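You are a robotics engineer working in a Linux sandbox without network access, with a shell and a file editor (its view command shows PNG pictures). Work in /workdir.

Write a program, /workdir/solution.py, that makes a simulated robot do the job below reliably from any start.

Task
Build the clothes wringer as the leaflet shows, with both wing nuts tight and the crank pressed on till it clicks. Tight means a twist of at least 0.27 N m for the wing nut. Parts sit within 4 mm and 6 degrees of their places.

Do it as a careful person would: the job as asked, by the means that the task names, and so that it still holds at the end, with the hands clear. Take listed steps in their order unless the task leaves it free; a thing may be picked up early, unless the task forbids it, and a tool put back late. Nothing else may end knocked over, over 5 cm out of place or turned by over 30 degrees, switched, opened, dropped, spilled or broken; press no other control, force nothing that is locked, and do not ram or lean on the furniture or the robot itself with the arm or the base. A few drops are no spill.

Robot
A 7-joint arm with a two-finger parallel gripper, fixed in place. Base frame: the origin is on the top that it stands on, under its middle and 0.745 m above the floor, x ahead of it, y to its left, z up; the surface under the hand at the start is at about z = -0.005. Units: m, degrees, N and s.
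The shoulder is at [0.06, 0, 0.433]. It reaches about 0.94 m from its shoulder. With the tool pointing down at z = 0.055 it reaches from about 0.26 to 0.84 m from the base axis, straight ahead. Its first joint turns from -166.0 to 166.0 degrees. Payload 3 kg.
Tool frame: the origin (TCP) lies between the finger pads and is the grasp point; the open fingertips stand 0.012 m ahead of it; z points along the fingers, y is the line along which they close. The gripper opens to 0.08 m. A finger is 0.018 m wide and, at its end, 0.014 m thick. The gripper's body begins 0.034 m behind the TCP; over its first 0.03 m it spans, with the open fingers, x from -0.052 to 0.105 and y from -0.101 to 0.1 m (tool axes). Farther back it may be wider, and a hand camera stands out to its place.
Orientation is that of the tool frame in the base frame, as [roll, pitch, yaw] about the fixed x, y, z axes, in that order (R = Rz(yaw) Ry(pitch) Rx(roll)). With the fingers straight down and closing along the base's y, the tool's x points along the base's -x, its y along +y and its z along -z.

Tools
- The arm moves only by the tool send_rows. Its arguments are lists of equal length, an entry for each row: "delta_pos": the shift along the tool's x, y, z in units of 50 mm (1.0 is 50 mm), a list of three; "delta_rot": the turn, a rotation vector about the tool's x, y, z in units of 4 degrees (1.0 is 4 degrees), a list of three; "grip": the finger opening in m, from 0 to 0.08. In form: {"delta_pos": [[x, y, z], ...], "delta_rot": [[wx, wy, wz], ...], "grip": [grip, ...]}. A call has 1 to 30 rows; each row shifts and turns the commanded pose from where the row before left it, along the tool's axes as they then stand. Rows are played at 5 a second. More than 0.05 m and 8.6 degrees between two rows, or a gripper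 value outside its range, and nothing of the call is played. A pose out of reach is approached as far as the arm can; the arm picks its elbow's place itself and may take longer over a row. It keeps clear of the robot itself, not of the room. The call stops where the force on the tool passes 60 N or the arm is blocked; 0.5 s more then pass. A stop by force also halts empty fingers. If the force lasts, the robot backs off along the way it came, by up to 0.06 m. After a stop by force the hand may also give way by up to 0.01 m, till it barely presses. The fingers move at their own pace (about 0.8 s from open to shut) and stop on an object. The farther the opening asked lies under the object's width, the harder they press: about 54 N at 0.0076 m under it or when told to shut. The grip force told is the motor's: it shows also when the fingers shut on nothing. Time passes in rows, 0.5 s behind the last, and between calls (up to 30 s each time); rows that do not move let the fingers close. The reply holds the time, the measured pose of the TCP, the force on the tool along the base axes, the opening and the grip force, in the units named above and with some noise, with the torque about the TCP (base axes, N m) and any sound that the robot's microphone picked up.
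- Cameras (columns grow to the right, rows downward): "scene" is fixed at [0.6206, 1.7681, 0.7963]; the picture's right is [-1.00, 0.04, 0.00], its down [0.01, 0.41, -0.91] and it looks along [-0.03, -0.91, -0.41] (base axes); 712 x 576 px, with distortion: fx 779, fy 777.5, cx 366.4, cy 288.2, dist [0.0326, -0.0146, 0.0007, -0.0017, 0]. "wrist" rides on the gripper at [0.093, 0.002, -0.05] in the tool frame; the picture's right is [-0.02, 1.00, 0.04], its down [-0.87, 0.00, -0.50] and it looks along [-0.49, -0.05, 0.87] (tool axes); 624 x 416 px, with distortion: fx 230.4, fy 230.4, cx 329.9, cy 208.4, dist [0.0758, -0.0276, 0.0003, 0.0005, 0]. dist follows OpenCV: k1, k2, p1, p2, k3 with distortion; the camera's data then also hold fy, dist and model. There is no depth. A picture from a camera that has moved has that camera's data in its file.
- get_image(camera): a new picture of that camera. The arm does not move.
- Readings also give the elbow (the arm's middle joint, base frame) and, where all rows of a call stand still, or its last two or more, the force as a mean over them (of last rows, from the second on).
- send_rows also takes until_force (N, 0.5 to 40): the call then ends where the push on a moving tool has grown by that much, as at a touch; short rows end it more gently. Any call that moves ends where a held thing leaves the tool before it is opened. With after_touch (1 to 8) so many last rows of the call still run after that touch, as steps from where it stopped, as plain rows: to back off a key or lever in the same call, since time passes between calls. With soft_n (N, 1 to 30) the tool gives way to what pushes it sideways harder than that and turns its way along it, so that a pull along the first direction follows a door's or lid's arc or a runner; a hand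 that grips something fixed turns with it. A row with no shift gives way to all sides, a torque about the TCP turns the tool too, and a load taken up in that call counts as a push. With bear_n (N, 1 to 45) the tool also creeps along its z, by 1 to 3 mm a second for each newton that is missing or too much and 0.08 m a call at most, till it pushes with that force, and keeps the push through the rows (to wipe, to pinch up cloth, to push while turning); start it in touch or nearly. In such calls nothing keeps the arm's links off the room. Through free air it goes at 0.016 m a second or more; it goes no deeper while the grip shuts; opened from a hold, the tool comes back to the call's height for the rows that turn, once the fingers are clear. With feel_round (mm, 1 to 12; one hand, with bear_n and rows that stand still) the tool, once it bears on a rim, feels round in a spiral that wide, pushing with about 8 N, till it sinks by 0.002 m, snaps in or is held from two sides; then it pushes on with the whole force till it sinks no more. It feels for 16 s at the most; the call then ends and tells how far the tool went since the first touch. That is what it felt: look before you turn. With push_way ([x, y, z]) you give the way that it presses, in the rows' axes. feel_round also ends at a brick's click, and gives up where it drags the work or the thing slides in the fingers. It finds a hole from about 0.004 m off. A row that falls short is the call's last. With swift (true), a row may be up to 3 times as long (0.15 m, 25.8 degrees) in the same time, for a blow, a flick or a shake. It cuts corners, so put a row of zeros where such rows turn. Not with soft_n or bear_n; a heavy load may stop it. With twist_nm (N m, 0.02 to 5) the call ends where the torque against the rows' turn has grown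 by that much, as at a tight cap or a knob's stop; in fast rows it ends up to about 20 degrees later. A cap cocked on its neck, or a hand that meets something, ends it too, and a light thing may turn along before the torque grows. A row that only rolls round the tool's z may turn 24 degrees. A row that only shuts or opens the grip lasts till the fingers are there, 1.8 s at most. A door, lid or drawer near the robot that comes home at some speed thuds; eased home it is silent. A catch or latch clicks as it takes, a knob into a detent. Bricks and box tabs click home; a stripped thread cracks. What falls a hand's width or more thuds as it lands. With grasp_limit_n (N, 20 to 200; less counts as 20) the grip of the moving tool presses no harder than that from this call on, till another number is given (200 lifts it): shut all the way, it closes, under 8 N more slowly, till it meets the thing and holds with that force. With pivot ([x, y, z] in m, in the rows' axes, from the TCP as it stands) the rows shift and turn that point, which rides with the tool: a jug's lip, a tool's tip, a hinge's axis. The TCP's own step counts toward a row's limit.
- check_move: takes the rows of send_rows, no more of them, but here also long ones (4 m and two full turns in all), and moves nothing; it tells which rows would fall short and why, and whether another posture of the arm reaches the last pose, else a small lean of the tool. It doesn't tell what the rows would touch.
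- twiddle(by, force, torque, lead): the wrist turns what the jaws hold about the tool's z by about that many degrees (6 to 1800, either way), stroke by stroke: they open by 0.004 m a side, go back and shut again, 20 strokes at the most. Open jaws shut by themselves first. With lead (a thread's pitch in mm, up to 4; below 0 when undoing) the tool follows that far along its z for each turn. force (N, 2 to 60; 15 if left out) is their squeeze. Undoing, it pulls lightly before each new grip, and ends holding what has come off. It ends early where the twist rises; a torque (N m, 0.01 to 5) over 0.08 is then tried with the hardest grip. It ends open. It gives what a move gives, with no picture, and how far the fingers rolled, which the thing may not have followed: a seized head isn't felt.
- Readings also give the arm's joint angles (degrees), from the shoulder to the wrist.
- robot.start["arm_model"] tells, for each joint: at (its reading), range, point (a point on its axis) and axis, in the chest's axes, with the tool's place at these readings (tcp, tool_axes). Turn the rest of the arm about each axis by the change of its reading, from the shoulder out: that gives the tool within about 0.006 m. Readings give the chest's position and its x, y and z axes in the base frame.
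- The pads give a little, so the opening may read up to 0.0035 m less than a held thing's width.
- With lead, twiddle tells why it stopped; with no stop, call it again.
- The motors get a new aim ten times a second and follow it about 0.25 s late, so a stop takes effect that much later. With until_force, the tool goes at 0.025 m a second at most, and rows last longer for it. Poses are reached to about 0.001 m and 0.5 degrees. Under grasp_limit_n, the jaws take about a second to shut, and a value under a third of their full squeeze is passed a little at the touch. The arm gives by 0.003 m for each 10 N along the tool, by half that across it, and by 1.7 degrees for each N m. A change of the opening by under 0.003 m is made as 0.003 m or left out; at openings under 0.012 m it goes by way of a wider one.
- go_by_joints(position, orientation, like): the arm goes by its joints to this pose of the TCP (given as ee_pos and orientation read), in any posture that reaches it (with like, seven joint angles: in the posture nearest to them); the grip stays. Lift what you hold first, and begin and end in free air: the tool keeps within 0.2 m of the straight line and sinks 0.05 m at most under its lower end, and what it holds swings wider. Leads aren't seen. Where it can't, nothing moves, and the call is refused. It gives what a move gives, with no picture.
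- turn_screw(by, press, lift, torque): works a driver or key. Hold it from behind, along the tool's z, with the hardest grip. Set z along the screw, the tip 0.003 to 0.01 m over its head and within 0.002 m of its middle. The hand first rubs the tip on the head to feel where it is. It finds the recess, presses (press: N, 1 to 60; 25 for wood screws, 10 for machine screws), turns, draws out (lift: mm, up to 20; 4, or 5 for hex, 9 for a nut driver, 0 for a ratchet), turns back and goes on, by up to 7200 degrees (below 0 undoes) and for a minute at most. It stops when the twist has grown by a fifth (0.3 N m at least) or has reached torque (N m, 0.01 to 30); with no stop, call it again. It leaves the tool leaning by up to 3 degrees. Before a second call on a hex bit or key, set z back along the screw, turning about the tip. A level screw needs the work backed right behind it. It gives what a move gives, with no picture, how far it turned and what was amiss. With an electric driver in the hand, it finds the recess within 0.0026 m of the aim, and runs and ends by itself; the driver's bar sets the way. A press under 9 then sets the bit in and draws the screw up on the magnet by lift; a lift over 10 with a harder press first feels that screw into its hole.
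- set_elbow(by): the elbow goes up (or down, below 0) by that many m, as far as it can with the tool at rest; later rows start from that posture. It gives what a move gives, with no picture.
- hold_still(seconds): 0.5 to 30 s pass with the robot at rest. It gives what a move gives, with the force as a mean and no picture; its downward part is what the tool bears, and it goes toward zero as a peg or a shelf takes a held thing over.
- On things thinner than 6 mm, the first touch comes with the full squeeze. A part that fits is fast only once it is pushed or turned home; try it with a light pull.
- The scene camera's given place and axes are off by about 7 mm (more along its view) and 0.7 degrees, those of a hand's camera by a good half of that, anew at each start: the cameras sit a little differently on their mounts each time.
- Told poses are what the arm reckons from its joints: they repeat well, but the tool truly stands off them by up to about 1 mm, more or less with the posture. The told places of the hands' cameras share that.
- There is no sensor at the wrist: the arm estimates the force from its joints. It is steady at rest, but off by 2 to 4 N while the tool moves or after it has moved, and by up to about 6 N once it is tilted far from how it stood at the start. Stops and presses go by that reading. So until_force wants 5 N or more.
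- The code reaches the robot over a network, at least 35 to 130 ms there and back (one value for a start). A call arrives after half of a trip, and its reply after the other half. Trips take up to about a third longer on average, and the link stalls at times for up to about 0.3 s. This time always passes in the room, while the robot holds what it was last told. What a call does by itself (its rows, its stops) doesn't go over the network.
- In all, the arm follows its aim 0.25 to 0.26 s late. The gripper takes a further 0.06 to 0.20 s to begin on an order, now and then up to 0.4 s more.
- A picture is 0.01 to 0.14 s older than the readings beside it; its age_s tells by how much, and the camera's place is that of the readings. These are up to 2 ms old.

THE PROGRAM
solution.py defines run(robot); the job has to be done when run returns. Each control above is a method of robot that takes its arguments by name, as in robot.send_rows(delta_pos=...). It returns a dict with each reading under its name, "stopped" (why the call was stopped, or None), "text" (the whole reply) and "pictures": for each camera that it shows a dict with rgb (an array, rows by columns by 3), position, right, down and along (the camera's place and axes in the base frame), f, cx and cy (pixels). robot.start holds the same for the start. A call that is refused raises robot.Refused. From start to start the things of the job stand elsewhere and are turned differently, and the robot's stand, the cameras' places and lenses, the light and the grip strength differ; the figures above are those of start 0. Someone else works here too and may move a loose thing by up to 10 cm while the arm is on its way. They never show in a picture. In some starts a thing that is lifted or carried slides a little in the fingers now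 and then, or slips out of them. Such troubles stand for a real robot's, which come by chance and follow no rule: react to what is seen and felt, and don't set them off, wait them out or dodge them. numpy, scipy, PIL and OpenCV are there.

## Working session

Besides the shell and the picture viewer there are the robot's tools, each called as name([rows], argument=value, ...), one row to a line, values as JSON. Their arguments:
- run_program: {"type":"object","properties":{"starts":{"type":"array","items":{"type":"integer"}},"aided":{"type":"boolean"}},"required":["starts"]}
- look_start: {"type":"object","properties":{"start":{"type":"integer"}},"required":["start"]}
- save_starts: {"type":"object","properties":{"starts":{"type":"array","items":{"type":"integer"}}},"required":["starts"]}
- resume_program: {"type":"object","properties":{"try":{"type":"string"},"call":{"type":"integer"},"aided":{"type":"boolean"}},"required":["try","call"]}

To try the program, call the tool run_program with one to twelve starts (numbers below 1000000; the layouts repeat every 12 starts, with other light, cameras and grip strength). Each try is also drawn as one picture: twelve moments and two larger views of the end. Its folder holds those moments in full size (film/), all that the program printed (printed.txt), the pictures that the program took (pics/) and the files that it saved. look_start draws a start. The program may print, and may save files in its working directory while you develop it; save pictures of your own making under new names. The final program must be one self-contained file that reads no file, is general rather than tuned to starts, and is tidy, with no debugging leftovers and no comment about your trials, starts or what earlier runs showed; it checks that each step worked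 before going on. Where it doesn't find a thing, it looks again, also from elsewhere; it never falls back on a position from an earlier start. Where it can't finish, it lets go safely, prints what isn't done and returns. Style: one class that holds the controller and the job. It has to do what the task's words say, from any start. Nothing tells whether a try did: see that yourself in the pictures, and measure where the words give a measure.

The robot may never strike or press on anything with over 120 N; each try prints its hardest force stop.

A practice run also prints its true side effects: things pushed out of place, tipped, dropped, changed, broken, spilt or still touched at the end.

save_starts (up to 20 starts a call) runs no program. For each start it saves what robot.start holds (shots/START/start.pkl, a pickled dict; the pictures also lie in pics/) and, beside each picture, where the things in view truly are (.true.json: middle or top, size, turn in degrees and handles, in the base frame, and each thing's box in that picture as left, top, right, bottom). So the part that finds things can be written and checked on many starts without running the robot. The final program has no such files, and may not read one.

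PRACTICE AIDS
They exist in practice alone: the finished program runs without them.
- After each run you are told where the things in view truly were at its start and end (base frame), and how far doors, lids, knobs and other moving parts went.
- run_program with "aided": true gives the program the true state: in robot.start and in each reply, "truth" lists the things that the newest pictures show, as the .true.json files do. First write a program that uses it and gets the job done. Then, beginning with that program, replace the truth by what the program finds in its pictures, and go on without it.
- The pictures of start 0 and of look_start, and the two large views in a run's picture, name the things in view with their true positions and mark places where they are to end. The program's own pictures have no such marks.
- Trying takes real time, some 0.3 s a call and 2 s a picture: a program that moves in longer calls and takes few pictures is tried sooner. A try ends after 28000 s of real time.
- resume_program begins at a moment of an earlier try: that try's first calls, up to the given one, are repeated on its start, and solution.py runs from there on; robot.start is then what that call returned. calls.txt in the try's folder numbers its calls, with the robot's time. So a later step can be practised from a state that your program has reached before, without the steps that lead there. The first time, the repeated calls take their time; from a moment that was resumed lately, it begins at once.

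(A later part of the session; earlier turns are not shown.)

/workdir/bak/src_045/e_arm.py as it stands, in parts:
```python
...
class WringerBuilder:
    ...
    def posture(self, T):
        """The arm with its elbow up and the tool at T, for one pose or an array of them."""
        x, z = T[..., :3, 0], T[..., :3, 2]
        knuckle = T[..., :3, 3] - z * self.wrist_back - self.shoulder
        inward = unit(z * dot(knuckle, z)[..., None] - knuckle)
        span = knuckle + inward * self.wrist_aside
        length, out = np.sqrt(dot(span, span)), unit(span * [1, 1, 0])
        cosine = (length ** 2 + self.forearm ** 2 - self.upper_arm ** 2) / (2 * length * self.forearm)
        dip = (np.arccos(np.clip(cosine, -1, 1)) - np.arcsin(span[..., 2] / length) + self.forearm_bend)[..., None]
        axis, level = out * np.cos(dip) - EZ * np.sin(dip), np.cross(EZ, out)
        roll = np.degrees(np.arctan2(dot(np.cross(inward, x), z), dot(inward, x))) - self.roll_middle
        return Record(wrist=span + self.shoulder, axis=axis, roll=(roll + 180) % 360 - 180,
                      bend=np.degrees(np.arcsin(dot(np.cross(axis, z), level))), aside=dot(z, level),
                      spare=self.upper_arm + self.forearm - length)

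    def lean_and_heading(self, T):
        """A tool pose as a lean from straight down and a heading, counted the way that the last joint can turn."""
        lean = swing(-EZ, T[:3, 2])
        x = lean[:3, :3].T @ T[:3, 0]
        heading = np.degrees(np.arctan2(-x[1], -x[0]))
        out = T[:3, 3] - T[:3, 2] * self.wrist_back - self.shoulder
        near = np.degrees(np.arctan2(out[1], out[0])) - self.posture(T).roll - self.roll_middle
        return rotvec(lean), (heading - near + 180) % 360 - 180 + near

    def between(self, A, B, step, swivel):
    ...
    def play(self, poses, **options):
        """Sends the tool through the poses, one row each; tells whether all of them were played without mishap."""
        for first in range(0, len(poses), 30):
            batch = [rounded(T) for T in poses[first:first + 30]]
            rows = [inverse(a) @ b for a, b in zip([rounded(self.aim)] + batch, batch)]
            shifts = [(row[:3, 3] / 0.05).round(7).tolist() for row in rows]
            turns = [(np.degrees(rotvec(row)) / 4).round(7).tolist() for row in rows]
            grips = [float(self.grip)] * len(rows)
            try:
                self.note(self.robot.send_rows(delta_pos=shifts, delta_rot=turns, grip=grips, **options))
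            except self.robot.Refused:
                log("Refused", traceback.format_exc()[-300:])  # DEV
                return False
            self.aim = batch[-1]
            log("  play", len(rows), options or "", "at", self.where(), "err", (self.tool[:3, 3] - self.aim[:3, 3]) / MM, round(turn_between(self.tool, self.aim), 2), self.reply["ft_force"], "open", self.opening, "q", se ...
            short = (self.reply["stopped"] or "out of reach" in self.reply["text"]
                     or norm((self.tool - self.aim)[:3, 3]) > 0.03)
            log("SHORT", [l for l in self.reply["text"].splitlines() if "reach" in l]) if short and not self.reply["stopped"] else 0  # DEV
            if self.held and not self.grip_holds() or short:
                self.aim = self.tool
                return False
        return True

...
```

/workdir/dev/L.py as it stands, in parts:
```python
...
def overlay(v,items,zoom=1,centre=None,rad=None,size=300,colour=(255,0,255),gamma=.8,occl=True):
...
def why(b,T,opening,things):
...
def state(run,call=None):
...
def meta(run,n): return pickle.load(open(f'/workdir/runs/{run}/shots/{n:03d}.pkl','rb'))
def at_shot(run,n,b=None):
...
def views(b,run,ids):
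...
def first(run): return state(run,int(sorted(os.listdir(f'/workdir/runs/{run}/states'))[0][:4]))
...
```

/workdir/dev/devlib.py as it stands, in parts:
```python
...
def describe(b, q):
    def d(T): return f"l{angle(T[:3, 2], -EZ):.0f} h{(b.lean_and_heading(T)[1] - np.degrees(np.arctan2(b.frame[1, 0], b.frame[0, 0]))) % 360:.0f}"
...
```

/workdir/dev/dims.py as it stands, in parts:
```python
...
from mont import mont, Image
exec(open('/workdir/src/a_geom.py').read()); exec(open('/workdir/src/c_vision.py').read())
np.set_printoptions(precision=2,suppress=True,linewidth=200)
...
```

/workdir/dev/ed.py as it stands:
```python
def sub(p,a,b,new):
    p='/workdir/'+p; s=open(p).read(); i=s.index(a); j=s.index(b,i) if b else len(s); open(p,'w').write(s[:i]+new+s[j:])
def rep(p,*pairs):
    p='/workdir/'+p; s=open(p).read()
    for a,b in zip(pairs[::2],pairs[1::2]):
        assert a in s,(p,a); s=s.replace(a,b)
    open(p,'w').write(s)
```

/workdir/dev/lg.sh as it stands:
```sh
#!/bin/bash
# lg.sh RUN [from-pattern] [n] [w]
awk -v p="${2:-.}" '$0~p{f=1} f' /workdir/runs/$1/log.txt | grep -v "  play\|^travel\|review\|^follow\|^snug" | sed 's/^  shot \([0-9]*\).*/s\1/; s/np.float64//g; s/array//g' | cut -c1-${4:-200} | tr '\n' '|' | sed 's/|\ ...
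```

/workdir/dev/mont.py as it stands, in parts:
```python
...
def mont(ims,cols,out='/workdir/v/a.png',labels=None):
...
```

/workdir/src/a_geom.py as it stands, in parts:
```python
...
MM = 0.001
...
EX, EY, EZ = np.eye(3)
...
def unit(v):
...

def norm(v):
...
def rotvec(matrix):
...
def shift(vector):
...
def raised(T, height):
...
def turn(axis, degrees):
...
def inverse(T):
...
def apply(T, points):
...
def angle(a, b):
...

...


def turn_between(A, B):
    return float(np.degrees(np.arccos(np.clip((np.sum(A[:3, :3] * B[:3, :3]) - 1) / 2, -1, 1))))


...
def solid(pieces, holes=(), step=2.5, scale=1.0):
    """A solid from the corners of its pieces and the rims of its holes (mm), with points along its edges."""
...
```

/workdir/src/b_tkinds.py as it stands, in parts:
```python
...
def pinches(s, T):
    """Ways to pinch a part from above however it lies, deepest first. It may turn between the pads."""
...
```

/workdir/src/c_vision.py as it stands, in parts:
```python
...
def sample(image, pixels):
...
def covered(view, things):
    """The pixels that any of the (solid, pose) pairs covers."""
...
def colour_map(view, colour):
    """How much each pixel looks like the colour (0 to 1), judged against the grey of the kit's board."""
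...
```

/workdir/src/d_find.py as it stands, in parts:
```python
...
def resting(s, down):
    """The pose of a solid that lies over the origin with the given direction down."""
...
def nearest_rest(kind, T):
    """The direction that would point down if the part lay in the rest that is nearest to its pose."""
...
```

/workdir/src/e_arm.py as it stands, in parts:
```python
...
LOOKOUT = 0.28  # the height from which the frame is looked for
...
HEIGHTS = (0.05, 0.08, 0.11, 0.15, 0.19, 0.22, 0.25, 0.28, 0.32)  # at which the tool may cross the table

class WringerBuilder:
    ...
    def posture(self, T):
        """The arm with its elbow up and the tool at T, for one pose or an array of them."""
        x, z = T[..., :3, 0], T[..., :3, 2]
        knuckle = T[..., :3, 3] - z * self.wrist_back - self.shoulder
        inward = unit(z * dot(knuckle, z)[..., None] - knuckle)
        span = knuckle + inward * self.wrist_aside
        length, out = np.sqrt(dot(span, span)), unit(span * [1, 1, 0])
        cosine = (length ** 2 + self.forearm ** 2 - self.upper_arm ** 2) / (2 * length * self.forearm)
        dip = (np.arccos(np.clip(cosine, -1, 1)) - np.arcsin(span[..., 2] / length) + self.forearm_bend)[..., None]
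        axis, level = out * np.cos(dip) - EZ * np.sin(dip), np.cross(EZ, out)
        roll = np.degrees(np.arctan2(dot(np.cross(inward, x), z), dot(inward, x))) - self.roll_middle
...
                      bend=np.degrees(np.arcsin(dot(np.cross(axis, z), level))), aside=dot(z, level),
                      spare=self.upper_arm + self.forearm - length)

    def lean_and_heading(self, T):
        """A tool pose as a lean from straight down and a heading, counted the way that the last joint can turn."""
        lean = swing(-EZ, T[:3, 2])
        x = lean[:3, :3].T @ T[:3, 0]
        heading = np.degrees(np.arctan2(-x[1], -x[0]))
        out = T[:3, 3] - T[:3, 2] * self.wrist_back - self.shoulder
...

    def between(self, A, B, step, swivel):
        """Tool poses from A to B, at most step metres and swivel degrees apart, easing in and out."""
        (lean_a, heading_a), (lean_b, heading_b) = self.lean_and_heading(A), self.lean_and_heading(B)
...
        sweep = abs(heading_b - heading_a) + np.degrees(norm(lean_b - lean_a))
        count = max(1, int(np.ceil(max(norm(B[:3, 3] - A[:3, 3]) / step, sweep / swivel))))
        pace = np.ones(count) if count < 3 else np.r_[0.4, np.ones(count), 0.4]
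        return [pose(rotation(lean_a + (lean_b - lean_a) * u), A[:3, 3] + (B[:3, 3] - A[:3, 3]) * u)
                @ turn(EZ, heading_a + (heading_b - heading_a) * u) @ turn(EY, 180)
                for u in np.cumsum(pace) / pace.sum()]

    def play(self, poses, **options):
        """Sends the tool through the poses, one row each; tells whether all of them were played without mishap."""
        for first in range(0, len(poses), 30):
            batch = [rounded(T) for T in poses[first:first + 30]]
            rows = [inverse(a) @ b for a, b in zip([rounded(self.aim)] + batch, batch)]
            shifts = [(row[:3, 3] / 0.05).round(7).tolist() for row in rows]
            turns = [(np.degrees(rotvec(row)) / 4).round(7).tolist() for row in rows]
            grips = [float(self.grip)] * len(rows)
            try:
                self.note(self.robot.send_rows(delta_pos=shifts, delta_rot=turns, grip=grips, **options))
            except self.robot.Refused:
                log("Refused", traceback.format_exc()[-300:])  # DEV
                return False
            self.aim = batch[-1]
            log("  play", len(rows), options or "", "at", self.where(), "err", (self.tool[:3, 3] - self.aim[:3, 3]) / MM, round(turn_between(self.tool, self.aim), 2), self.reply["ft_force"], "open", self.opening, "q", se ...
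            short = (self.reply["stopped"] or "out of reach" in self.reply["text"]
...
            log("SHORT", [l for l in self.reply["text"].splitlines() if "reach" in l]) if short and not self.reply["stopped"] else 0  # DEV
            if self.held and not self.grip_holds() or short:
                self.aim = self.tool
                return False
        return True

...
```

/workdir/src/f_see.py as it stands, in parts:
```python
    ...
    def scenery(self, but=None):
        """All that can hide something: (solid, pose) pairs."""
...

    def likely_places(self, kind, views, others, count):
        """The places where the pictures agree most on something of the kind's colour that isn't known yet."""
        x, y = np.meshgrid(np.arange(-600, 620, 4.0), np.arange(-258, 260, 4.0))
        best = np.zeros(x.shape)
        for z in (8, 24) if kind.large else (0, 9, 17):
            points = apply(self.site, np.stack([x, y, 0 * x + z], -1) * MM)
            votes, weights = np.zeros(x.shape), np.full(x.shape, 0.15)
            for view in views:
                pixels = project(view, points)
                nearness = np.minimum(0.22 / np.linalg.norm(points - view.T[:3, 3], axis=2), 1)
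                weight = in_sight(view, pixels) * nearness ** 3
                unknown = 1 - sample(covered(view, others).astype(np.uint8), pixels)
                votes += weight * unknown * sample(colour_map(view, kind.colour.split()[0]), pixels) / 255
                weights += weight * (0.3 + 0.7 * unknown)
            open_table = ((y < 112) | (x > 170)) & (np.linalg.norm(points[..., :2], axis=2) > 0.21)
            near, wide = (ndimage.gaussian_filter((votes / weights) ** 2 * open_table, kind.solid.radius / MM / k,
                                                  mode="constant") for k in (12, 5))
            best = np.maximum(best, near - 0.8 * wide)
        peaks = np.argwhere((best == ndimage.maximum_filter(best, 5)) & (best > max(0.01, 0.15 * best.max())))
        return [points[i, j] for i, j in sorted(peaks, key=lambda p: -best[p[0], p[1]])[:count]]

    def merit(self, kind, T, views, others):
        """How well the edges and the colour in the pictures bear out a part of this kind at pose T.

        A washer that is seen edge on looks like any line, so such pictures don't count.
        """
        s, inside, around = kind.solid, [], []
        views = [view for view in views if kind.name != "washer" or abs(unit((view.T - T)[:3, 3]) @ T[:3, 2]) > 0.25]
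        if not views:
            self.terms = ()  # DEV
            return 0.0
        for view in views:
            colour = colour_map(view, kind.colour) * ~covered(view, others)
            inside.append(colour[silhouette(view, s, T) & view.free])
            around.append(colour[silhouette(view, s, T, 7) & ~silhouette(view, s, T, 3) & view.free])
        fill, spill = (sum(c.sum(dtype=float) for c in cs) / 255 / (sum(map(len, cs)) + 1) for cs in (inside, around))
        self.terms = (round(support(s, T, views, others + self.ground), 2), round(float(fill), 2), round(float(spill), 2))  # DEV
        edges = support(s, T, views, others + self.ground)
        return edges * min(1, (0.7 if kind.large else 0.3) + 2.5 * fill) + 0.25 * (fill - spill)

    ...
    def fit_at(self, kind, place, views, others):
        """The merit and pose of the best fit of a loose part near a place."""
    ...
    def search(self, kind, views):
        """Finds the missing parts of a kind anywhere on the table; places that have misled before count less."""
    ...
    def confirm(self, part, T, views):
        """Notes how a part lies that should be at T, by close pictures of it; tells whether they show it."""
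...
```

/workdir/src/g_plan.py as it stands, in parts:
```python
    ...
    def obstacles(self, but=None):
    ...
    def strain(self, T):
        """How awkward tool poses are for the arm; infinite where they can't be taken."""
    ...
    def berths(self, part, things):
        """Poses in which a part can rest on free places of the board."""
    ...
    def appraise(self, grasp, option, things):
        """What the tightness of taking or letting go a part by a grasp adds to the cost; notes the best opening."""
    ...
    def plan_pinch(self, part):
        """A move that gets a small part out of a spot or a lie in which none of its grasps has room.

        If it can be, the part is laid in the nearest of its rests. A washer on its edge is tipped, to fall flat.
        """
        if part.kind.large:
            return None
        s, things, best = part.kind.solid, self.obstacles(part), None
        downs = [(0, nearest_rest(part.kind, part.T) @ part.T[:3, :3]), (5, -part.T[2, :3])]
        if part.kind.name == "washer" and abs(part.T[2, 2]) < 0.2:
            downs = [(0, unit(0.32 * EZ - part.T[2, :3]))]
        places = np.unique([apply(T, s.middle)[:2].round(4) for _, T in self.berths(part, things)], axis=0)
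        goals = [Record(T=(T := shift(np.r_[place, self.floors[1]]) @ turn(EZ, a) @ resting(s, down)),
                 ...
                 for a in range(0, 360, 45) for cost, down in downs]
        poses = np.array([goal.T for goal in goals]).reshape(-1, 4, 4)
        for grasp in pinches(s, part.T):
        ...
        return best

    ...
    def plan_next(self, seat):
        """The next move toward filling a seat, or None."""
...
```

```bash
cd /workdir && cat > dev/e2.py <<'E'
exec(open('/workdir/dev/L.py').read())
ims=[]
for run,n in (('047_start84',127),('047_start91',143)):
    b=at_shot(run,n); bar=[p for p in b.parts if p.kind.name=='bar'][0]
    V=views(b,run,[n-2,n-1,n]); ims+=[overlay(v,[(bar.kind.solid,bar.T)]) for v in V[:2]]
    for s in b.steps[:9]:
        p=[p for p in b.parts if p.kind is s.kind and p.seat in (None,True)][0]; p.T=s.T; p.seat=s
    bar.seat=None
    t=time.time(); q=b.plan_next(b.steps[9]); print(run, q and describe(b,q), time.time()-t)
    b0=first(run); print('first', [apply(inverse(b0.frame),p.T[:3,3])/MM for p in b0.parts if p.kind.name=='bar'])
mont(ims,2)
E
python dev/e2.py
```

```text
047_start84 moves 2 cost 19.0 at [-442.42 -110.61   -4.26] up [0.01 0.11 0.99] l26 h280 > l28 h28 drop 0 w40 G[-30.95  11.77  23.83] PINCH 0.09531426429748535
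first [array([-417.3 , -149.03,   -1.11])]
047_start91 moves 2 cost 20.3 at [-445.2    -8.     -3.32] up [0.05 0.02 1.  ] l25 h316 > l28 h246 drop 0 w39 G[14.36 11.52 23.64] PINCH 0.09360933303833008
first [array([-442.89,   -6.93,   -3.13])]
```

```bash
cd /workdir && sed -n 83,103p src/a_geom.py && cat > dev/e1.py <<'E'
exec(open('/workdir/dev/ed.py').read())
rep('src/a_geom.py','def turn_between(A, B):','''def wrapped(degrees, near=0):
    """The angle, changed by whole turns so that it comes nearest to another."""
    return (degrees - near + 180) % 360 - 180 + near


def turn_between(A, B):''')
rep('src/e_arm.py',
'''        return Record(wrist=span + self.shoulder, axis=axis, roll=(roll + 180) % 360 - 180,
''','''        return Record(wrist=span + self.shoulder, axis=axis, roll=wrapped(roll),
''',
'''        near = np.degrees(np.arctan2(out[1], out[0])) - self.posture(T).roll - self.roll_middle
        return rotvec(lean), (heading - near + 180) % 360 - 180 + near
''','''        roll = self.posture(T).roll + self.roll_middle
        if turn_between(T, self.tool) < SLIGHT_TURN:
            roll = wrapped(roll, self.joints[6] + self.joints[4] * np.cos(np.radians(self.joints[5])))
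        return rotvec(lean), wrapped(heading, np.degrees(np.arctan2(out[1], out[0])) - roll)
''',
'''        sweep = abs(heading_b''','''        if turn_between(A, B) < SLIGHT_TURN:
            heading_b = wrapped(heading_b, heading_a)
        sweep = abs(heading_b''',
'''                     or norm((self.tool - self.aim)[:3, 3]) > 0.03)
''','''                     or norm((self.tool - self.aim)[:3, 3]) > 0.03 or turn_between(self.tool, self.aim) > 12)
''',
'''HEIGHTS = (''','''SLIGHT_TURN = 25  # degrees: a turn of the hand that is always made the short way round
HEIGHTS = (''')
E
python dev/e1.py; grep -n "SLIGHT_TURN" src/*.py; grep "  play" runs/04[247]_start*/log.txt | grep -v start95 | python -c "
import sys,re
import numpy as np
E=[]
for l in sys.stdin:
    m=re.search(r'err \[.*?\] ([\d.]+) .* q \[.*?\] (.*)',l)
    if m and not m[2].strip(): E.append((float(m[1]),l[:200]))
E.sort(reverse=True); [print(e) for e in E[:5]]"
```

```text
def angle(a, b):
    return float(np.degrees(np.arctan2(norm(cross(a, b)), a @ b)))


def turn_between(A, B):
    return float(np.degrees(np.arccos(np.clip((np.sum(A[:3, :3] * B[:3, :3]) - 1) / 2, -1, 1))))


def rounded(T):
    """A pose as finely as the robot keeps it, so that rows add up without drift."""
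    return pose(T[:3, :3], T[:3, 3].round(4))


def swing(a, b):
    """The shortest turn that takes direction a to direction b."""
    axis = cross(a, b)
    return turn(axis if norm(axis) > 1e-9 else cross(a, EX + EY / 3), angle(a, b))


# ---------------------------------------------------------------- solids: unions of convex pieces

src/e_arm.py:9:SLIGHT_TURN = 25  # degrees: a turn of the hand that is always made the short way round
src/e_arm.py:82:        if turn_between(T, self.tool) < SLIGHT_TURN:
src/e_arm.py:89:        if turn_between(A, B) < SLIGHT_TURN:
(10.54, 'runs/044_start71/log.txt:  play 3  at [384.  160.3 111.6] err [0.9 0.1 1.7] 10.54 [1.0, 2.2, -1.2] open 0.0358 q [136.0, 24.0, -49.0, 164.0, -26.0, 6.0, 120.0] \n')
(10.46, 'runs/044_start71/log.txt:  play 5  at [383.9 160.2 111.2] err [1.  0.1 1.3] 10.46 [0.9, 2.0, -1.1] open 0.0358 q [136.0, 24.0, -48.0, 164.0, -26.0, 6.0, 120.0] \n')
(10.45, 'runs/044_start71/log.txt:  play 5  at [375.7 157.5 115.8] err [-0.7  0.6  0.9] 10.45 [-0.1, 1.1, 0.4] open 0.0358 q [138.0, 24.0, -51.0, 165.0, -23.0, 6.0, 117.0] \n')
(10.02, 'runs/044_start71/log.txt:  play 3  at [375.5 157.5 115.8] err [-0.6  0.5  0.9] 10.02 [-0.7, 1.0, 0.2] open 0.0358 q [138.0, 24.0, -51.0, 165.0, -23.0, 5.0, 117.0] \n')
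(6.4, 'runs/044_start71/log.txt:  play 2  at [363.4 153.1 115.9] err [ 0.3 -0.2  1. ] 6.4 [-0.3, 0.4, -1.1] open 0.0358 q [136.0, 25.0, -44.0, 166.0, 13.0, 1.0, 96.0] \n')
```

```bash
cd /workdir && cat > dev/e2.py <<'E'
exec(open('/workdir/dev/L.py').read())
for run,n in (('047_start95',49),('047_start90',69)):
    b=at_shot(run,n); b.joints=meta(run,n)['q']; part=[p for p in b.parts if p.kind.name=='nut' and not p.seat][0]
    print(run,part.T[2,:3], nearest_rest(part.kind,part.T)@part.T[:3,:3])
    q=b.plan_pinch(part); print(describe(b,q), q.goal.cost)
    s,things=part.kind.solid,b.obstacles(part)
    down=nearest_rest(part.kind,part.T)@part.T[:3,:3]
    place=q.goal.T[:2,3]
    k=0
    for g in pinches(s,part.T):
        c=g.cost+b.strain(part.T@g.G)
        if c<np.inf and (c:=c+b.appraise(g,Record(T=part.T),things))<6:
            P=[shift(np.r_[place,b.floors[1]])@turn(EZ,a)@resting(s,down)@g.G for a in range(0,360,45)]
            T=min(P,key=b.strain)
            print(f'{c:.1f} w{g.width/MM:.0f} lean {angle(T[:3,2],-EZ):.0f} y_z {T[2,1]:.2f}',why(b,T,g.width,things)); k+=1
            if k>14: break
E
python dev/e2.py
```

```text
047_start95 [-0.01 -0.84 -0.54] [0. 1. 0.]
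moves 1 cost 5.8 at [ 251.56 -137.25   11.98] up [-0.01 -0.84 -0.54] l0 h65 > l0 h62 drop 0 w36 G[ 2.59 -4.98  7.03] PINCH 5
1.5 w36 lean 33 y_z 0.26 F:table-0.7,F:board-10.1
3.1 w36 lean 33 y_z -0.13 P:table0.2,F:board-7.0,F:board-0.4
0.8 w36 lean 33 y_z -0.26 P:rests2.3,P:shelf-3.9,F:table-0.7
0.8 w32 lean 33 y_z -0.38 P:board-0.7,P:rests-1.7,P:shelf-8.0
1.7 w36 lean 33 y_z 0.26 F:board-8.0
2.0 w36 lean 51 y_z 0.26 P:board0.4,P:rests-2.0,P:fork-15.0
1.9 w32 lean 49 y_z 0.38 P:table-2.8,P:board-12.2,P:rests2.1
1.9 w29 lean 46 y_z 0.47 P:table-7.9,P:board-17.2,P:rests-2.9
3.6 w36 lean 33 y_z -0.13 P:table2.3,F:board-4.9
1.3 w36 lean 33 y_z -0.26 P:shelf-3.4,F:board-8.0
2.0 w36 lean 51 y_z -0.26 P:table-30.8,P:board-16.8,P:shelf1.9
1.4 w32 lean 33 y_z -0.38 P:board1.4,P:rests-1.7,P:shelf-7.7
1.9 w32 lean 49 y_z -0.38 P:table-22.5,P:board-11.8,P:shelf-7.2
3.7 w29 lean 46 y_z -0.47 P:table-11.1,P:board-16.8,P:rests-2.9
3.4 w36 lean 33 y_z 0.26 F:board-7.7
047_start90 [ 0.62 -0.26  0.74] [ 0. -0. -1.]
moves 1 cost 6.2 at [349.42 -47.48   4.25] up [ 0.62 -0.26  0.74] l20 h288 > l20 h284 drop 0 w16 G[ 4.2  -1.38 11.26] PINCH 5
0.8 w16 lean 62 y_z 0.04 P:table-3.7,P:board-13.5,P:shelf-8.1
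2.2 w16 lean 80 y_z 0.04 arm(b30,s164),P:table-24.1,P:board-19.8
2.2 w17 lean 42 y_z 0.21 P:shelf-8.2,F:board0.4,F:board-6.4
0.9 w17 lean 61 y_z 0.21 P:table-3.5,P:board-13.2,P:shelf-8.2
2.2 w17 lean 79 y_z 0.21 arm(b39,s140),P:table-23.6,P:board-20.2
3.0 w19 lean 42 y_z 0.37 P:table2.0,P:board-7.7,P:shelf-8.3
0.9 w19 lean 60 y_z 0.37 P:table-12.0,P:board-20.1,P:rests1.1
2.3 w19 lean 76 y_z 0.37 arm(b46,s123),P:table-26.4,P:board-19.9
2.0 w31 lean 49 y_z 0.66 P:table-24.3,P:board-19.8,P:shelf-3.1
2.2 w31 lean 60 y_z 0.66 P:table-34.0,P:board-19.2,P:guide-23.0
3.7 w33 lean 42 y_z 0.44 P:table-2.5,P:board-12.3,P:rests-7.2
0.9 w16 lean 62 y_z -0.04 P:table-40.4,P:board-18.3,P:shelf-8.1
3.0 w17 lean 42 y_z -0.21 P:table-11.1,P:board-20.2,F:board-6.4
1.4 w17 lean 61 y_z -0.21 P:table-41.0,P:board-19.6,P:rests2.2
4.2 w19 lean 42 y_z -0.37 P:table-5.8,P:board-15.6,F:table0.1
```

```bash
cd /workdir && cat > dev/e1.py <<'E'
exec(open('/workdir/dev/ed.py').read())
sub('src/g_plan.py','''        If it can be, the part is laid in the nearest''','''        poses = np.array([goal.T for goal in goals])''',
'''        If it can be, the part is tipped toward the nearest of its rests; a washer on its edge so that it falls flat.
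        """
        if part.kind.large:
            return None
        s, things, best = part.kind.solid, self.obstacles(part), None
        now, rest = -part.T[2, :3], nearest_rest(part.kind, part.T) @ part.T[:3, :3]
        downs = [(0, rest), (1, unit(rest + now)), (8, now)]
        if part.kind.name == "washer" and abs(part.T[2, 2]) < 0.2:
            downs = [(0, unit(0.32 * EZ + now))]
        places = np.unique([apply(T, s.middle)[:2].round(4) for _, T in self.berths(part, things)], axis=0)
        rests = [(cost, shift(np.r_[place, self.floors[1]]) @ turn(EZ, a) @ resting(s, down))
                 for place in places if norm(place - part.T[:2, 3]) > 0.03
                 for a in range(0, 360, 45) for cost, down in downs]
        goals = [Record(T=raised(T, up * MM), rest=T, seat=None, drop=up * MM, cost=cost + up / 3)
                 for cost, T in rests for up in (0, 4, 8)]
''')
E
python dev/e1.py; cat > dev/e2.py <<'E'
exec(open('/workdir/dev/L.py').read())
for run,ns in (('047_start95',(49,54,59,64,75,80)),('047_start90',(64,69,74,79))):
  b=state(run)
  for n in ns:
    b=at_shot(run,n,b); b.joints=meta(run,n)['q']; part=[p for p in b.parts if p.kind.name=='nut' and not p.seat][0]
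    t=time.time(); q=b.plan_pinch(part); print(describe(b,q), q.goal.cost, q.goal.T[2,:3], round(time.time()-t,1))
E
python dev/e2.py
```

```text
moves 1 cost 4.1 at [ 251.56 -137.25   11.98] up [-0.01 -0.84 -0.54] l0 h65 > l16 h63 drop 4 w36 G[ 2.58 -7.08  5.67] PINCH 2.333333333333333 [-0.   -0.96 -0.28] 2.0
moves 1 cost 4.0 at [ 308.64 -182.02   12.22] up [-0.   -0.83 -0.55] l0 h50 > l17 h96 drop 4 w37 G[ 2.03 -6.6   4.94] PINCH 2.333333333333333 [-0.   -0.96 -0.29] 3.8
moves 1 cost 6.1 at [277.44  25.94  12.11] up [-0.01 -0.83 -0.55] l0 h50 > l17 h288 drop 4 w35 G[ 2.52 -7.08  5.61] PINCH 2.333333333333333 [-0.01 -0.96 -0.29] 2.2
moves 1 cost 4.0 at [ 314.35 -181.79   11.86] up [-0.   -0.84 -0.54] l0 h95 > l16 h93 drop 4 w35 G[-2.78 -7.24  5.98] PINCH 2.333333333333333 [-0.   -0.96 -0.28] 3.5
moves 1 cost 5.4 at [280.79  12.    12.15] up [ 0.01 -0.83 -0.55] l0 h305 > l33 h305 drop 0 w37 G[ 0.16 -9.01  8.61] PINCH 0.0 [ 0. -1.  0.] 1.6
moves 1 cost 4.5 at [ 307.18 -177.13   12.25] up [-0.   -0.83 -0.56] l0 h320 > l17 h93 drop 4 w35 G[-2.75 -7.15  5.79] PINCH 2.333333333333333 [-0.   -0.96 -0.29] 4.4
moves 1 cost 3.3 at [ 252.51 -100.92    3.43] up [ 0.6  -0.26  0.76] l20 h288 > l40 h288 drop 0 w16 G[ 6.11 -2.36 12.56] PINCH 1.0 [ 0.32 -0.14  0.94] 1.4
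moves 1 cost 3.3 at [349.42 -47.48   4.25] up [ 0.62 -0.26  0.74] l20 h288 > l41 h284 drop 0 w16 G[ 6.26 -2.19 12.43] PINCH 1.0 [ 0.33 -0.14  0.93] 1.4
moves 1 cost 3.3 at [ 241.54 -108.87    4.35] up [ 0.62 -0.26  0.74] l20 h243 > l41 h288 drop 0 w16 G[ 6.16 -2.42 12.44] PINCH 1.0 [ 0.33 -0.14  0.93] 1.9
moves 1 cost 3.3 at [350.38 -48.11   4.19] up [ 0.62 -0.27  0.74] l20 h288 > l41 h283 drop 0 w17 G[ 6.31 -2.14 12.38] PINCH 1.0 [ 0.33 -0.14  0.93] 1.5
```

```bash
cd /workdir && grep -n "review washer" runs/047_start94/log.txt | sed -n 20,50p | tr '\n' ' ' | cut -c1-900; echo; bash dev/lg.sh 047_start90 "CHECK 5 " 22 190 | tail -14;  bash dev/lg.sh 047_start89 "CHECK 5 " 32 190 | tail -14; sed -n 1,60p src/d_find.py
```

```text
451:  review washer 2 0.23 473:  review washer 3 0.65 491:  review washer 1 0.33 492:  review washer 2 0.19 514:  review washer 3 0.69 532:  review washer 1 0.4 533:  review washer 2 0.19 555:  review washer 3 0.71 573:  review washer 1 0.5 574:  review washer 2 0.21 596:  review washer 3 0.71 611:  review washer 2 0.5 612:  review washer 2 0.68 648:  review washer 1 0.48 649:  review washer 2 0.24 671:  review washer 3 0.71 688:  review washer 1 0.51 689:  review washer 2 0.26 834:  review washer 2 0.85 835:  review washer 2 0.59 867:  review washer 3 0.64 868:  review washer 3 0.74 882:  review washer 2 0.69 883:  review washer 2 0.67 918:  review washer 1 0.72 919:  review washer 2 0.77 932:  review washer 1 0.69 933:  review washer 1 0.69 1057:  review washer 2 0.66 1058:  review washer 1 0.55 1090:  review washer 1 0.64 

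READY block 27
INJECT [218, -174, 130]
SOUND 401 ['heard: thud']
DROPPED block 0.0 0.0239|s125|s126|s127|s128
SEEK block 4 []|s129|s130|s131|s132|s133|s134|s135|s136|s137|s138|s139|s140|s141
SEEK block 13 [((0.38), ([-177.4,   45. ,   15.6])), ((0.36), ([-240.2, -105.3,   11.4]))]|s142|s143|s144
EXAMINE block 3
inspect block 0.28 (0.14, 0.33, 0.03) moved [-0.8 -3.9 -4.1] 17.5 TRUE[-430.3  203.2  -17.2] tilt 0
LOST block
NO PLAN block|s145|s146|s147|s148
SEEK block 4 [((0.39), ([-242.4,  -95.5,   12.2])), ((0.39), ([-242.3,  -78. ,   11.8]))]|s149|s150|s151
EXAMINE block 3
inspect block 0.34 (0.23, 0.44, 0.2) moved [-1.2 -0.1 -0.8] 6.4 TRUE[-505.7   71.4  -19. ] tilt 0
LOST block
inspect block 0.63 (0.51, 0.56, 0.08) moved [ 0.7  0.2 -0.1] 0.4 TRUE[ 0.2  0.1 -0.4] tilt 0
took block width 23.2 22.8 [-0.1 -0.9  0.5] 37.6
READY block 55
INJECT [165, -158, 130]
SOUND 548 ['heard: thud']
DROPPED block 0.0 0.0228|s148|s149|s150|s151
SEEK block 4 [((0.61), ([ 179.5, -145.8,   11.4]))]|s152|s153|s154
EXAMINE block 3
inspect block 0.63 (0.57, 0.29, 0.05) moved [0. 0. 0.] 0.0 TRUE[-0.2  0.6  0.7] tilt 34
plan block moves 1 cost 3.3 at [ 179.5 -145.8   11.4] up [-0.5 -0.3  0.8] l0 h187 > l33 h270 drop 0 w45 G[-0.2  0.5 18.7] PINCH|s155|s156
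inspect block 0.23 (0.52, 0.06, 0.1) moved [-0.3  0.5  0.9] 0.8 TRUE[0.4 0.4 1.6] tilt 34
LOST block|s157|s158|s159|s160
SEEK block 4 [((0.45), ([ 179.5, -145.8,   11.5]))]|s161|s162|s163
EXAMINE block 3


def calibrate(views, frame, scale, lens, sigmas):
    """Fits the frame's pose, the kit's size and the true seat of the hand's camera to the frame and the pads."""
    spreads = np.r_[[20 * MM] * 3, np.radians([0.02, 0.02, 10]), [3 * MM] * 3, np.radians([0.25] * 3), 0.02]
    hold = np.diag(spreads ** -2.0)
    for sigma in sigmas:
        s, rows = solid(*frame_shape(), step=4, scale=scale), []
        for view in views:
            view.T = view.told @ lens
            whole = Record(**{**vars(view), "free": np.ones_like(view.free)})
            marks, along = pad_marks(view.opening)
            pads = edge_pixels(whole, apply(view.tool, marks), along @ view.tool[:3, :3].T)
            for seen, faint, fixed in ((outline(s, frame, view), 12, 1), (pads, 30, 0)):
                if len(seen[0]):
                    e = edge_terms(view, *seen, sigma, faint)
                    arm, sight, axes = e.points - frame[:3, 3], e.points - view.T[:3, 3], view.T[:3, :3]
                    rows.append((np.c_[e.gain * fixed, np.cross(arm, e.gain) * fixed, -e.gain @ axes,
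                                       -np.cross(sight, e.gain) @ axes, np.sum(arm * e.gain, 1) * fixed],
                                 e.place, e.trust))
        J, place, trust = (np.vstack(column) for column in zip(*rows))
        gone = np.r_[0, 0, 0, rotvec(swing(EZ, frame[:3, 2])), lens[:3, 3], rotvec(lens), 0]
        x = np.zeros(13)
        for _ in range(6):
            weight, offset = match_steps(place, trust, J @ x, sigma)
            weight = weight / sigma ** 2
            x = np.linalg.solve((J.T * weight) @ J + hold, J.T @ (weight * offset) - hold @ gone)
        frame = shift(x[:3]) @ about(frame[:3, 3], pose(rotation(x[3:6]), 0)) @ frame
        lens, scale = lens @ pose(rotation(x[9:12]), x[6:9]), scale * (1 + x[12])
    for view in views:
        view.T = view.told @ lens
    return frame, scale, lens


def views_of(place, radius, views, count=5):
    """The nearest views that show most of a ball."""
    rim = place + np.array([EX, EY, -EX, -EY, 0 * EZ]) * min(radius * 0.7, 0.025)
    shown = [v for v in views
             if in_sight(v, project(v, rim)).sum() >= 4 and norm(v.T[:3, 3] - place) < 0.35 + 2 * radius]
    return sorted(shown, key=lambda v: norm(v.T[:3, 3] - place))[:count]


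def polish(s, starts, views, others, worth):
    """The pose of most worth reached from the given ones, also by tipping the best of them this way and that."""
    def fitted(T):
        T = refine(s, T, views, (2.5, 2, 1.5, 1, 0.7), others)
        return worth(T), T

    best = max(map(fitted, starts), key=lambda found: found[0])
    for _ in range(3):
        T = best[1]
        arms = np.ptp(s.corners, axis=0)
        tipped = [T @ about(s.middle, turn(axis, sign * min(16, 0.9 / np.delete(arms, k).max())))
                  for k, axis in enumerate(np.eye(3)) for sign in SIDES]
        other = max(map(fitted, tipped), key=lambda found: found[0])
        settled, best = other[0] < best[0] + 0.015, max(best, other, key=lambda found: found[0])
        if settled:
            break
    return best[1]
```

```bash
cd /workdir && cat > dev/e2.py <<'E'
exec(open('/workdir/dev/L.py').read())
ims=[]
run='047_start89'; b=at_shot(run,155); p=[p for p in b.parts if p.kind.name=='block' and not p.seat][0]
for v in views(b,run,[152,153,155,156]): ims.append(overlay(v,[],centre=p.T[:3,3],rad=.06))
run='047_start90'; b=at_shot(run,125); 
for t in meta(run,128)['truth']:
    if 'block' in t['name']: print(apply(inverse(b.frame),np.array(t['centre']))/MM,t.get('tilt'))
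c=min([np.array(t['centre']) for t in meta(run,128)['truth'] if 'block' in t['name']],key=lambda c:norm(c-apply(b.frame,np.array([.218,-.174,0]))))
for v in views(b,run,[125,126,127,128]): ims.append(overlay(v,[],centre=c,rad=.09))
run='047_start94'; b=at_shot(run,56); c=apply(b.frame,np.array([379.4,-163.9,7.5])*MM)
for v in views(b,run,[56,57,58,59]): ims.append(overlay(v,[],centre=c,rad=.04))
mont(ims,4)
E
python dev/e2.py; grep -n "def colour_map" -A32 src/c_vision.py
```

```text
[ 331.99 -248.04    6.76] 12
[ 252.67 -166.21   28.73] 0
218:def colour_map(view, colour):
219-    """How much each pixel looks like the colour (0 to 1), judged against the grey of the kit's board."""
220-    if colour not in view.maps:
221-        r, g, b = np.moveaxis(np.log(cv2.GaussianBlur(view.rgb.astype(np.float32), (0, 0), 0.8) + 8) - view.grey, 2, 0)
222-        red, yellow = r - g, g - b
223-        warm, plain = red + yellow, ramp(np.abs(red) + np.abs(yellow), 0.4, 0.25)
224-        black, brown = ramp(g, -0.45, -0.85) * plain, ramp(red, 0.1, 0.18) * ramp(warm, 0.24, 0.36)
225-        slope = cv2.magnitude(*(cv2.Sobel(view.tone[..., 0], -1, dx, 1 - dx) for dx in (1, 0)))
226-        busy = ramp(cv2.medianBlur(cv2.convertScaleAbs(slope, alpha=2.5), 11).astype(np.float32), 30, 130)
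227-        pale, steel = ramp(g, 0.1, 0.3) * view.board, busy * plain * ramp(g, -1.2, -0.6)
228-        found = {"blue": ramp(warm, -0.15, -0.35), "red": ramp(red, 0.28, 0.42),
229-                 "brown": brown * ramp(red, 0.6, 0.45), "yellow": ramp(yellow - red, 0.15, 0.4),
230-                 "brass": ramp(yellow, 0.25, 0.45) * ramp(yellow - red, 0.05, 0.25),
231-                 "wood": ramp(warm + 0.12 * view.board, 0.24, 0.34) * ramp(warm, 0.7, 0.55) * ramp(g, -0.5, -0.2),
232-                 "black": black, "black and brown": np.maximum(black, brown), "pale": pale, "steel": steel,
233-                 "steel and pale": np.maximum(steel, pale * ramp(warm, 0.3, 0.2))}[colour]
234-        view.maps[colour] = (found * 255).astype(np.uint8)
235-    return view.maps[colour]
```

View /workdir/v/a.png

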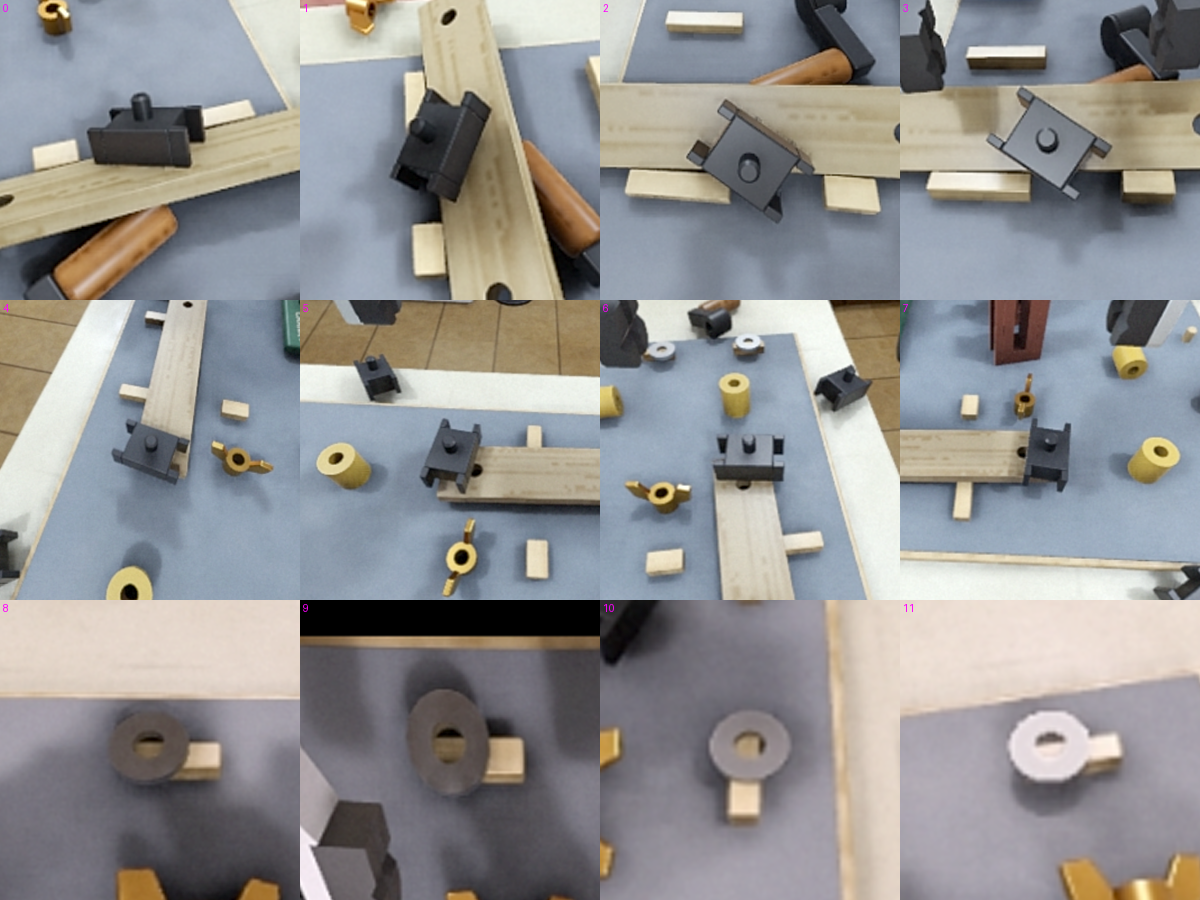

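```bash
cd /workdir && cat > dev/e2.py <<'E'
exec(open('/workdir/dev/L.py').read())
ims=[]
run='047_start90'; b=at_shot(run,128); k=b.kinds['block']
c=apply(b.frame,np.array([252.67,-166.21,28.73])*MM)
V=views(b,run,[125,126,127,128]); others=b.scenery()
print([ (apply(inverse(b.frame),p)/MM).round() for p in b.likely_places(k,V,others,9)])
m,T=b.fit_at(k,c,V,others); print(m,b.terms,T is not None and apply(inverse(b.frame),apply(T,k.solid.middle))/MM)
print([(p.kind.name,(apply(inverse(b.frame),p.T[:3,3])/MM).round()) for p in b.parts if p.T is not None and p.kind.name in('block','shelf')])
for v in V: ims+= [Image.fromarray(v.rgb),Image.fromarray(colour_map(v,'black')).convert('RGB')]
mont(ims,4)
E
python dev/e2.py; grep -n "def covered" -A12 src/*.py;  grep -n "def silhouette" -A14 src/*.py; sed -n 68,80p src/d_find.py
```

```text
[array([  80., -194.,   17.]), array([136., -30.,  17.]), array([208.,  26.,  17.]), array([ 380., -102.,   17.]), array([ 128., -142.,   17.]), array([  40., -154.,   17.]), array([ 264., -158.,   17.]), array([ 384., -174.,   17.]), array([-144., -102.,   17.])]
0.5140984012212864 (0.3, 0.19, 0.01) [ 251.34 -165.91   28.52]
[('shelf', array([ 166., -163.,    8.])), ('block', array([ 331., -245.,   -4.]))]
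src/c_vision.py:206:def covered(view, things):
src/c_vision.py-207-    """The pixels that any of the (solid, pose) pairs covers."""
src/c_vision.py-208-    key = b"".join(T.tobytes() for _, T in things)
src/c_vision.py-209-    if view.maps.get("things") != key:
src/c_vision.py-210-        view.maps.update(things=key, covered=np.any([silhouette(view, s, T, 2) for s, T in things], axis=0))
src/c_vision.py-211-    return view.maps["covered"]
src/c_vision.py-212-
src/c_vision.py-213-
src/c_vision.py-214-def ramp(value, low, high):
src/c_vision.py-215-    return np.clip((value - low) / (high - low), 0, 1)
src/c_vision.py-216-
src/c_vision.py-217-
src/c_vision.py-218-def colour_map(view, colour):
src/c_vision.py:186:def silhouette(view, s, T, grow=0):
src/c_vision.py-187-    """The pixels that a solid at pose T covers."""
src/c_vision.py-188-    mask = np.zeros(view.free.shape, np.uint8)
src/c_vision.py-189-    for piece in s.pieces:
src/c_vision.py-190-        corners = apply(T, piece)
src/c_vision.py-191-        if np.all((corners - view.T[:3, 3]) @ view.T[:3, 2] > 5 * MM):
src/c_vision.py-192-            rim = cv2.convexHull(np.round(project(view, corners) * 8).astype(np.int32))
src/c_vision.py-193-            cv2.fillConvexPoly(mask, rim, 1, shift=3)
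src/c_vision.py-194-            if grow:
src/c_vision.py-195-                cv2.polylines(mask, [rim], True, 1, 2 * grow, shift=3)
src/c_vision.py-196-    return mask > 0
src/c_vision.py-197-
src/c_vision.py-198-
src/c_vision.py-199-def blind_spot(view, s, T):
src/c_vision.py-200-    """The pixels that a solid covers which reaches back past the camera."""
def rough_poses(kind, place, views, others, reach, floors):
    """Scored poses, best first, of a part that rests near a place on one of the floors (heights)."""
    s, found = kind.solid, []
    step = 4 * MM if kind.large else 2 * MM
    shifts = grid(reach, step, floors)
    leaning = [(unit([0, 1, -1]), 360)] if kind.large and len(kind.rests) > 1 else []
    for down, period in kind.rests + leaning:
        lying = resting(s, down)
        for heading in range(0, period, 5 if kind.large else 12):
            T = shift(place * [1, 1, 0] + EZ * np.mean(floors)) @ turn(EZ, heading) @ lying
            found.append(best_shift(s, T, views, shifts - EZ * np.mean(floors), 3 if kind.large else 2, others, 40))
    return sorted(found, key=lambda f: -f[0])
```

```bash
cd /workdir && cat > dev/e1.py <<'E'
exec(open('/workdir/dev/ed.py').read())
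rep('src/f_see.py',
'''    def likely_places(self''','''    def explained(self, kind, view, others):
        """The pixels whose colour is owed to other things; the shelf's are left out if the part can lie on it."""
        return covered(view, [thing for thing in others if kind.large or thing[0] is not self.kinds["shelf"].solid])

    def likely_places(self''',
'sample(covered(view, others).astype','sample(self.explained(kind, view, others).astype',
'* ~covered(view, others)','* ~self.explained(kind, view, others)')
E
python dev/e1.py; cat > dev/e2.py <<'E'
exec(open('/workdir/dev/L.py').read())
run='047_start90'; b=at_shot(run,128); k=b.kinds['block']
V=views(b,run,[125,126,127,128]); others=b.scenery()
print([ (apply(inverse(b.frame),p)/MM).round() for p in b.likely_places(k,V,others,9)])
b.search(k,V); print([(round(f[0],2),apply(inverse(b.frame),f[1][:3,3])/MM) for f in b.found])
run='047_start89'; b=at_shot(run,156); p=[p for p in b.parts if p.kind.name=='block' and not p.seat][0]
print(b.confirm(p,p.T,views(b,run,[155,156])))
E
python dev/e2.py; cat dev/t_sv.py
```

```text
[array([ 252., -166.,   17.]), array([  80., -194.,   17.]), array([136., -30.,  17.]), array([208.,  26.,  17.]), array([ 380., -102.,   17.]), array([  44., -154.,   17.]), array([ 384., -174.,   17.]), array([  16., -146.,   17.]), array([-144., -102.,   17.])]
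[(np.float64(0.68), array([ 251.3 , -165.92,   16.74]))]
inspect block 0.33 (0.52, 0.12, 0.11) moved [-0.35  0.5   0.95] 0.8 
LOST block
False
from L import *
import L
for run in sys.argv[1:]:
    b=first(run); old=[(p.kind.name,p.T) for p in b.parts]; b.mirages=[]; b.rounds=0
    V=views(b,run,range(1,nsurvey(run)+1))
    for p in b.parts: p.T=None
    t=time.time(); ms=[]
    for kind in b.kinds.values():
        b.search(kind,V); ms.append(kind.name[:3]+':'+'/'.join(f'{f[0]:.2f}'[1:] for f in b.found[:kind.count+1]))
    tr=truth(int(run.split('start')[1])%12)
    out=[]
    for p in b.parts:
        if p.T is None: out.append('MISSING '+p.kind.name); continue
        c=apply(p.T,p.kind.solid.middle)
        d=min([norm((c-np.array(x['centre']))[:2]) for x in (tr['things'] if isinstance(tr,dict) else tr) if nm(x)==p.kind.name] or [0])
        d2=min([norm(c-apply(T,p.kind.solid.middle)) for n,T in old if n==p.kind.name and T is not None] or [1])
        if d2>.003: out.append(f'{p.kind.name} true{d/MM:.0f} old{d2/MM:.0f}')
    print(run,round(time.time()-t),out,' '.join(ms),flush=True)
```

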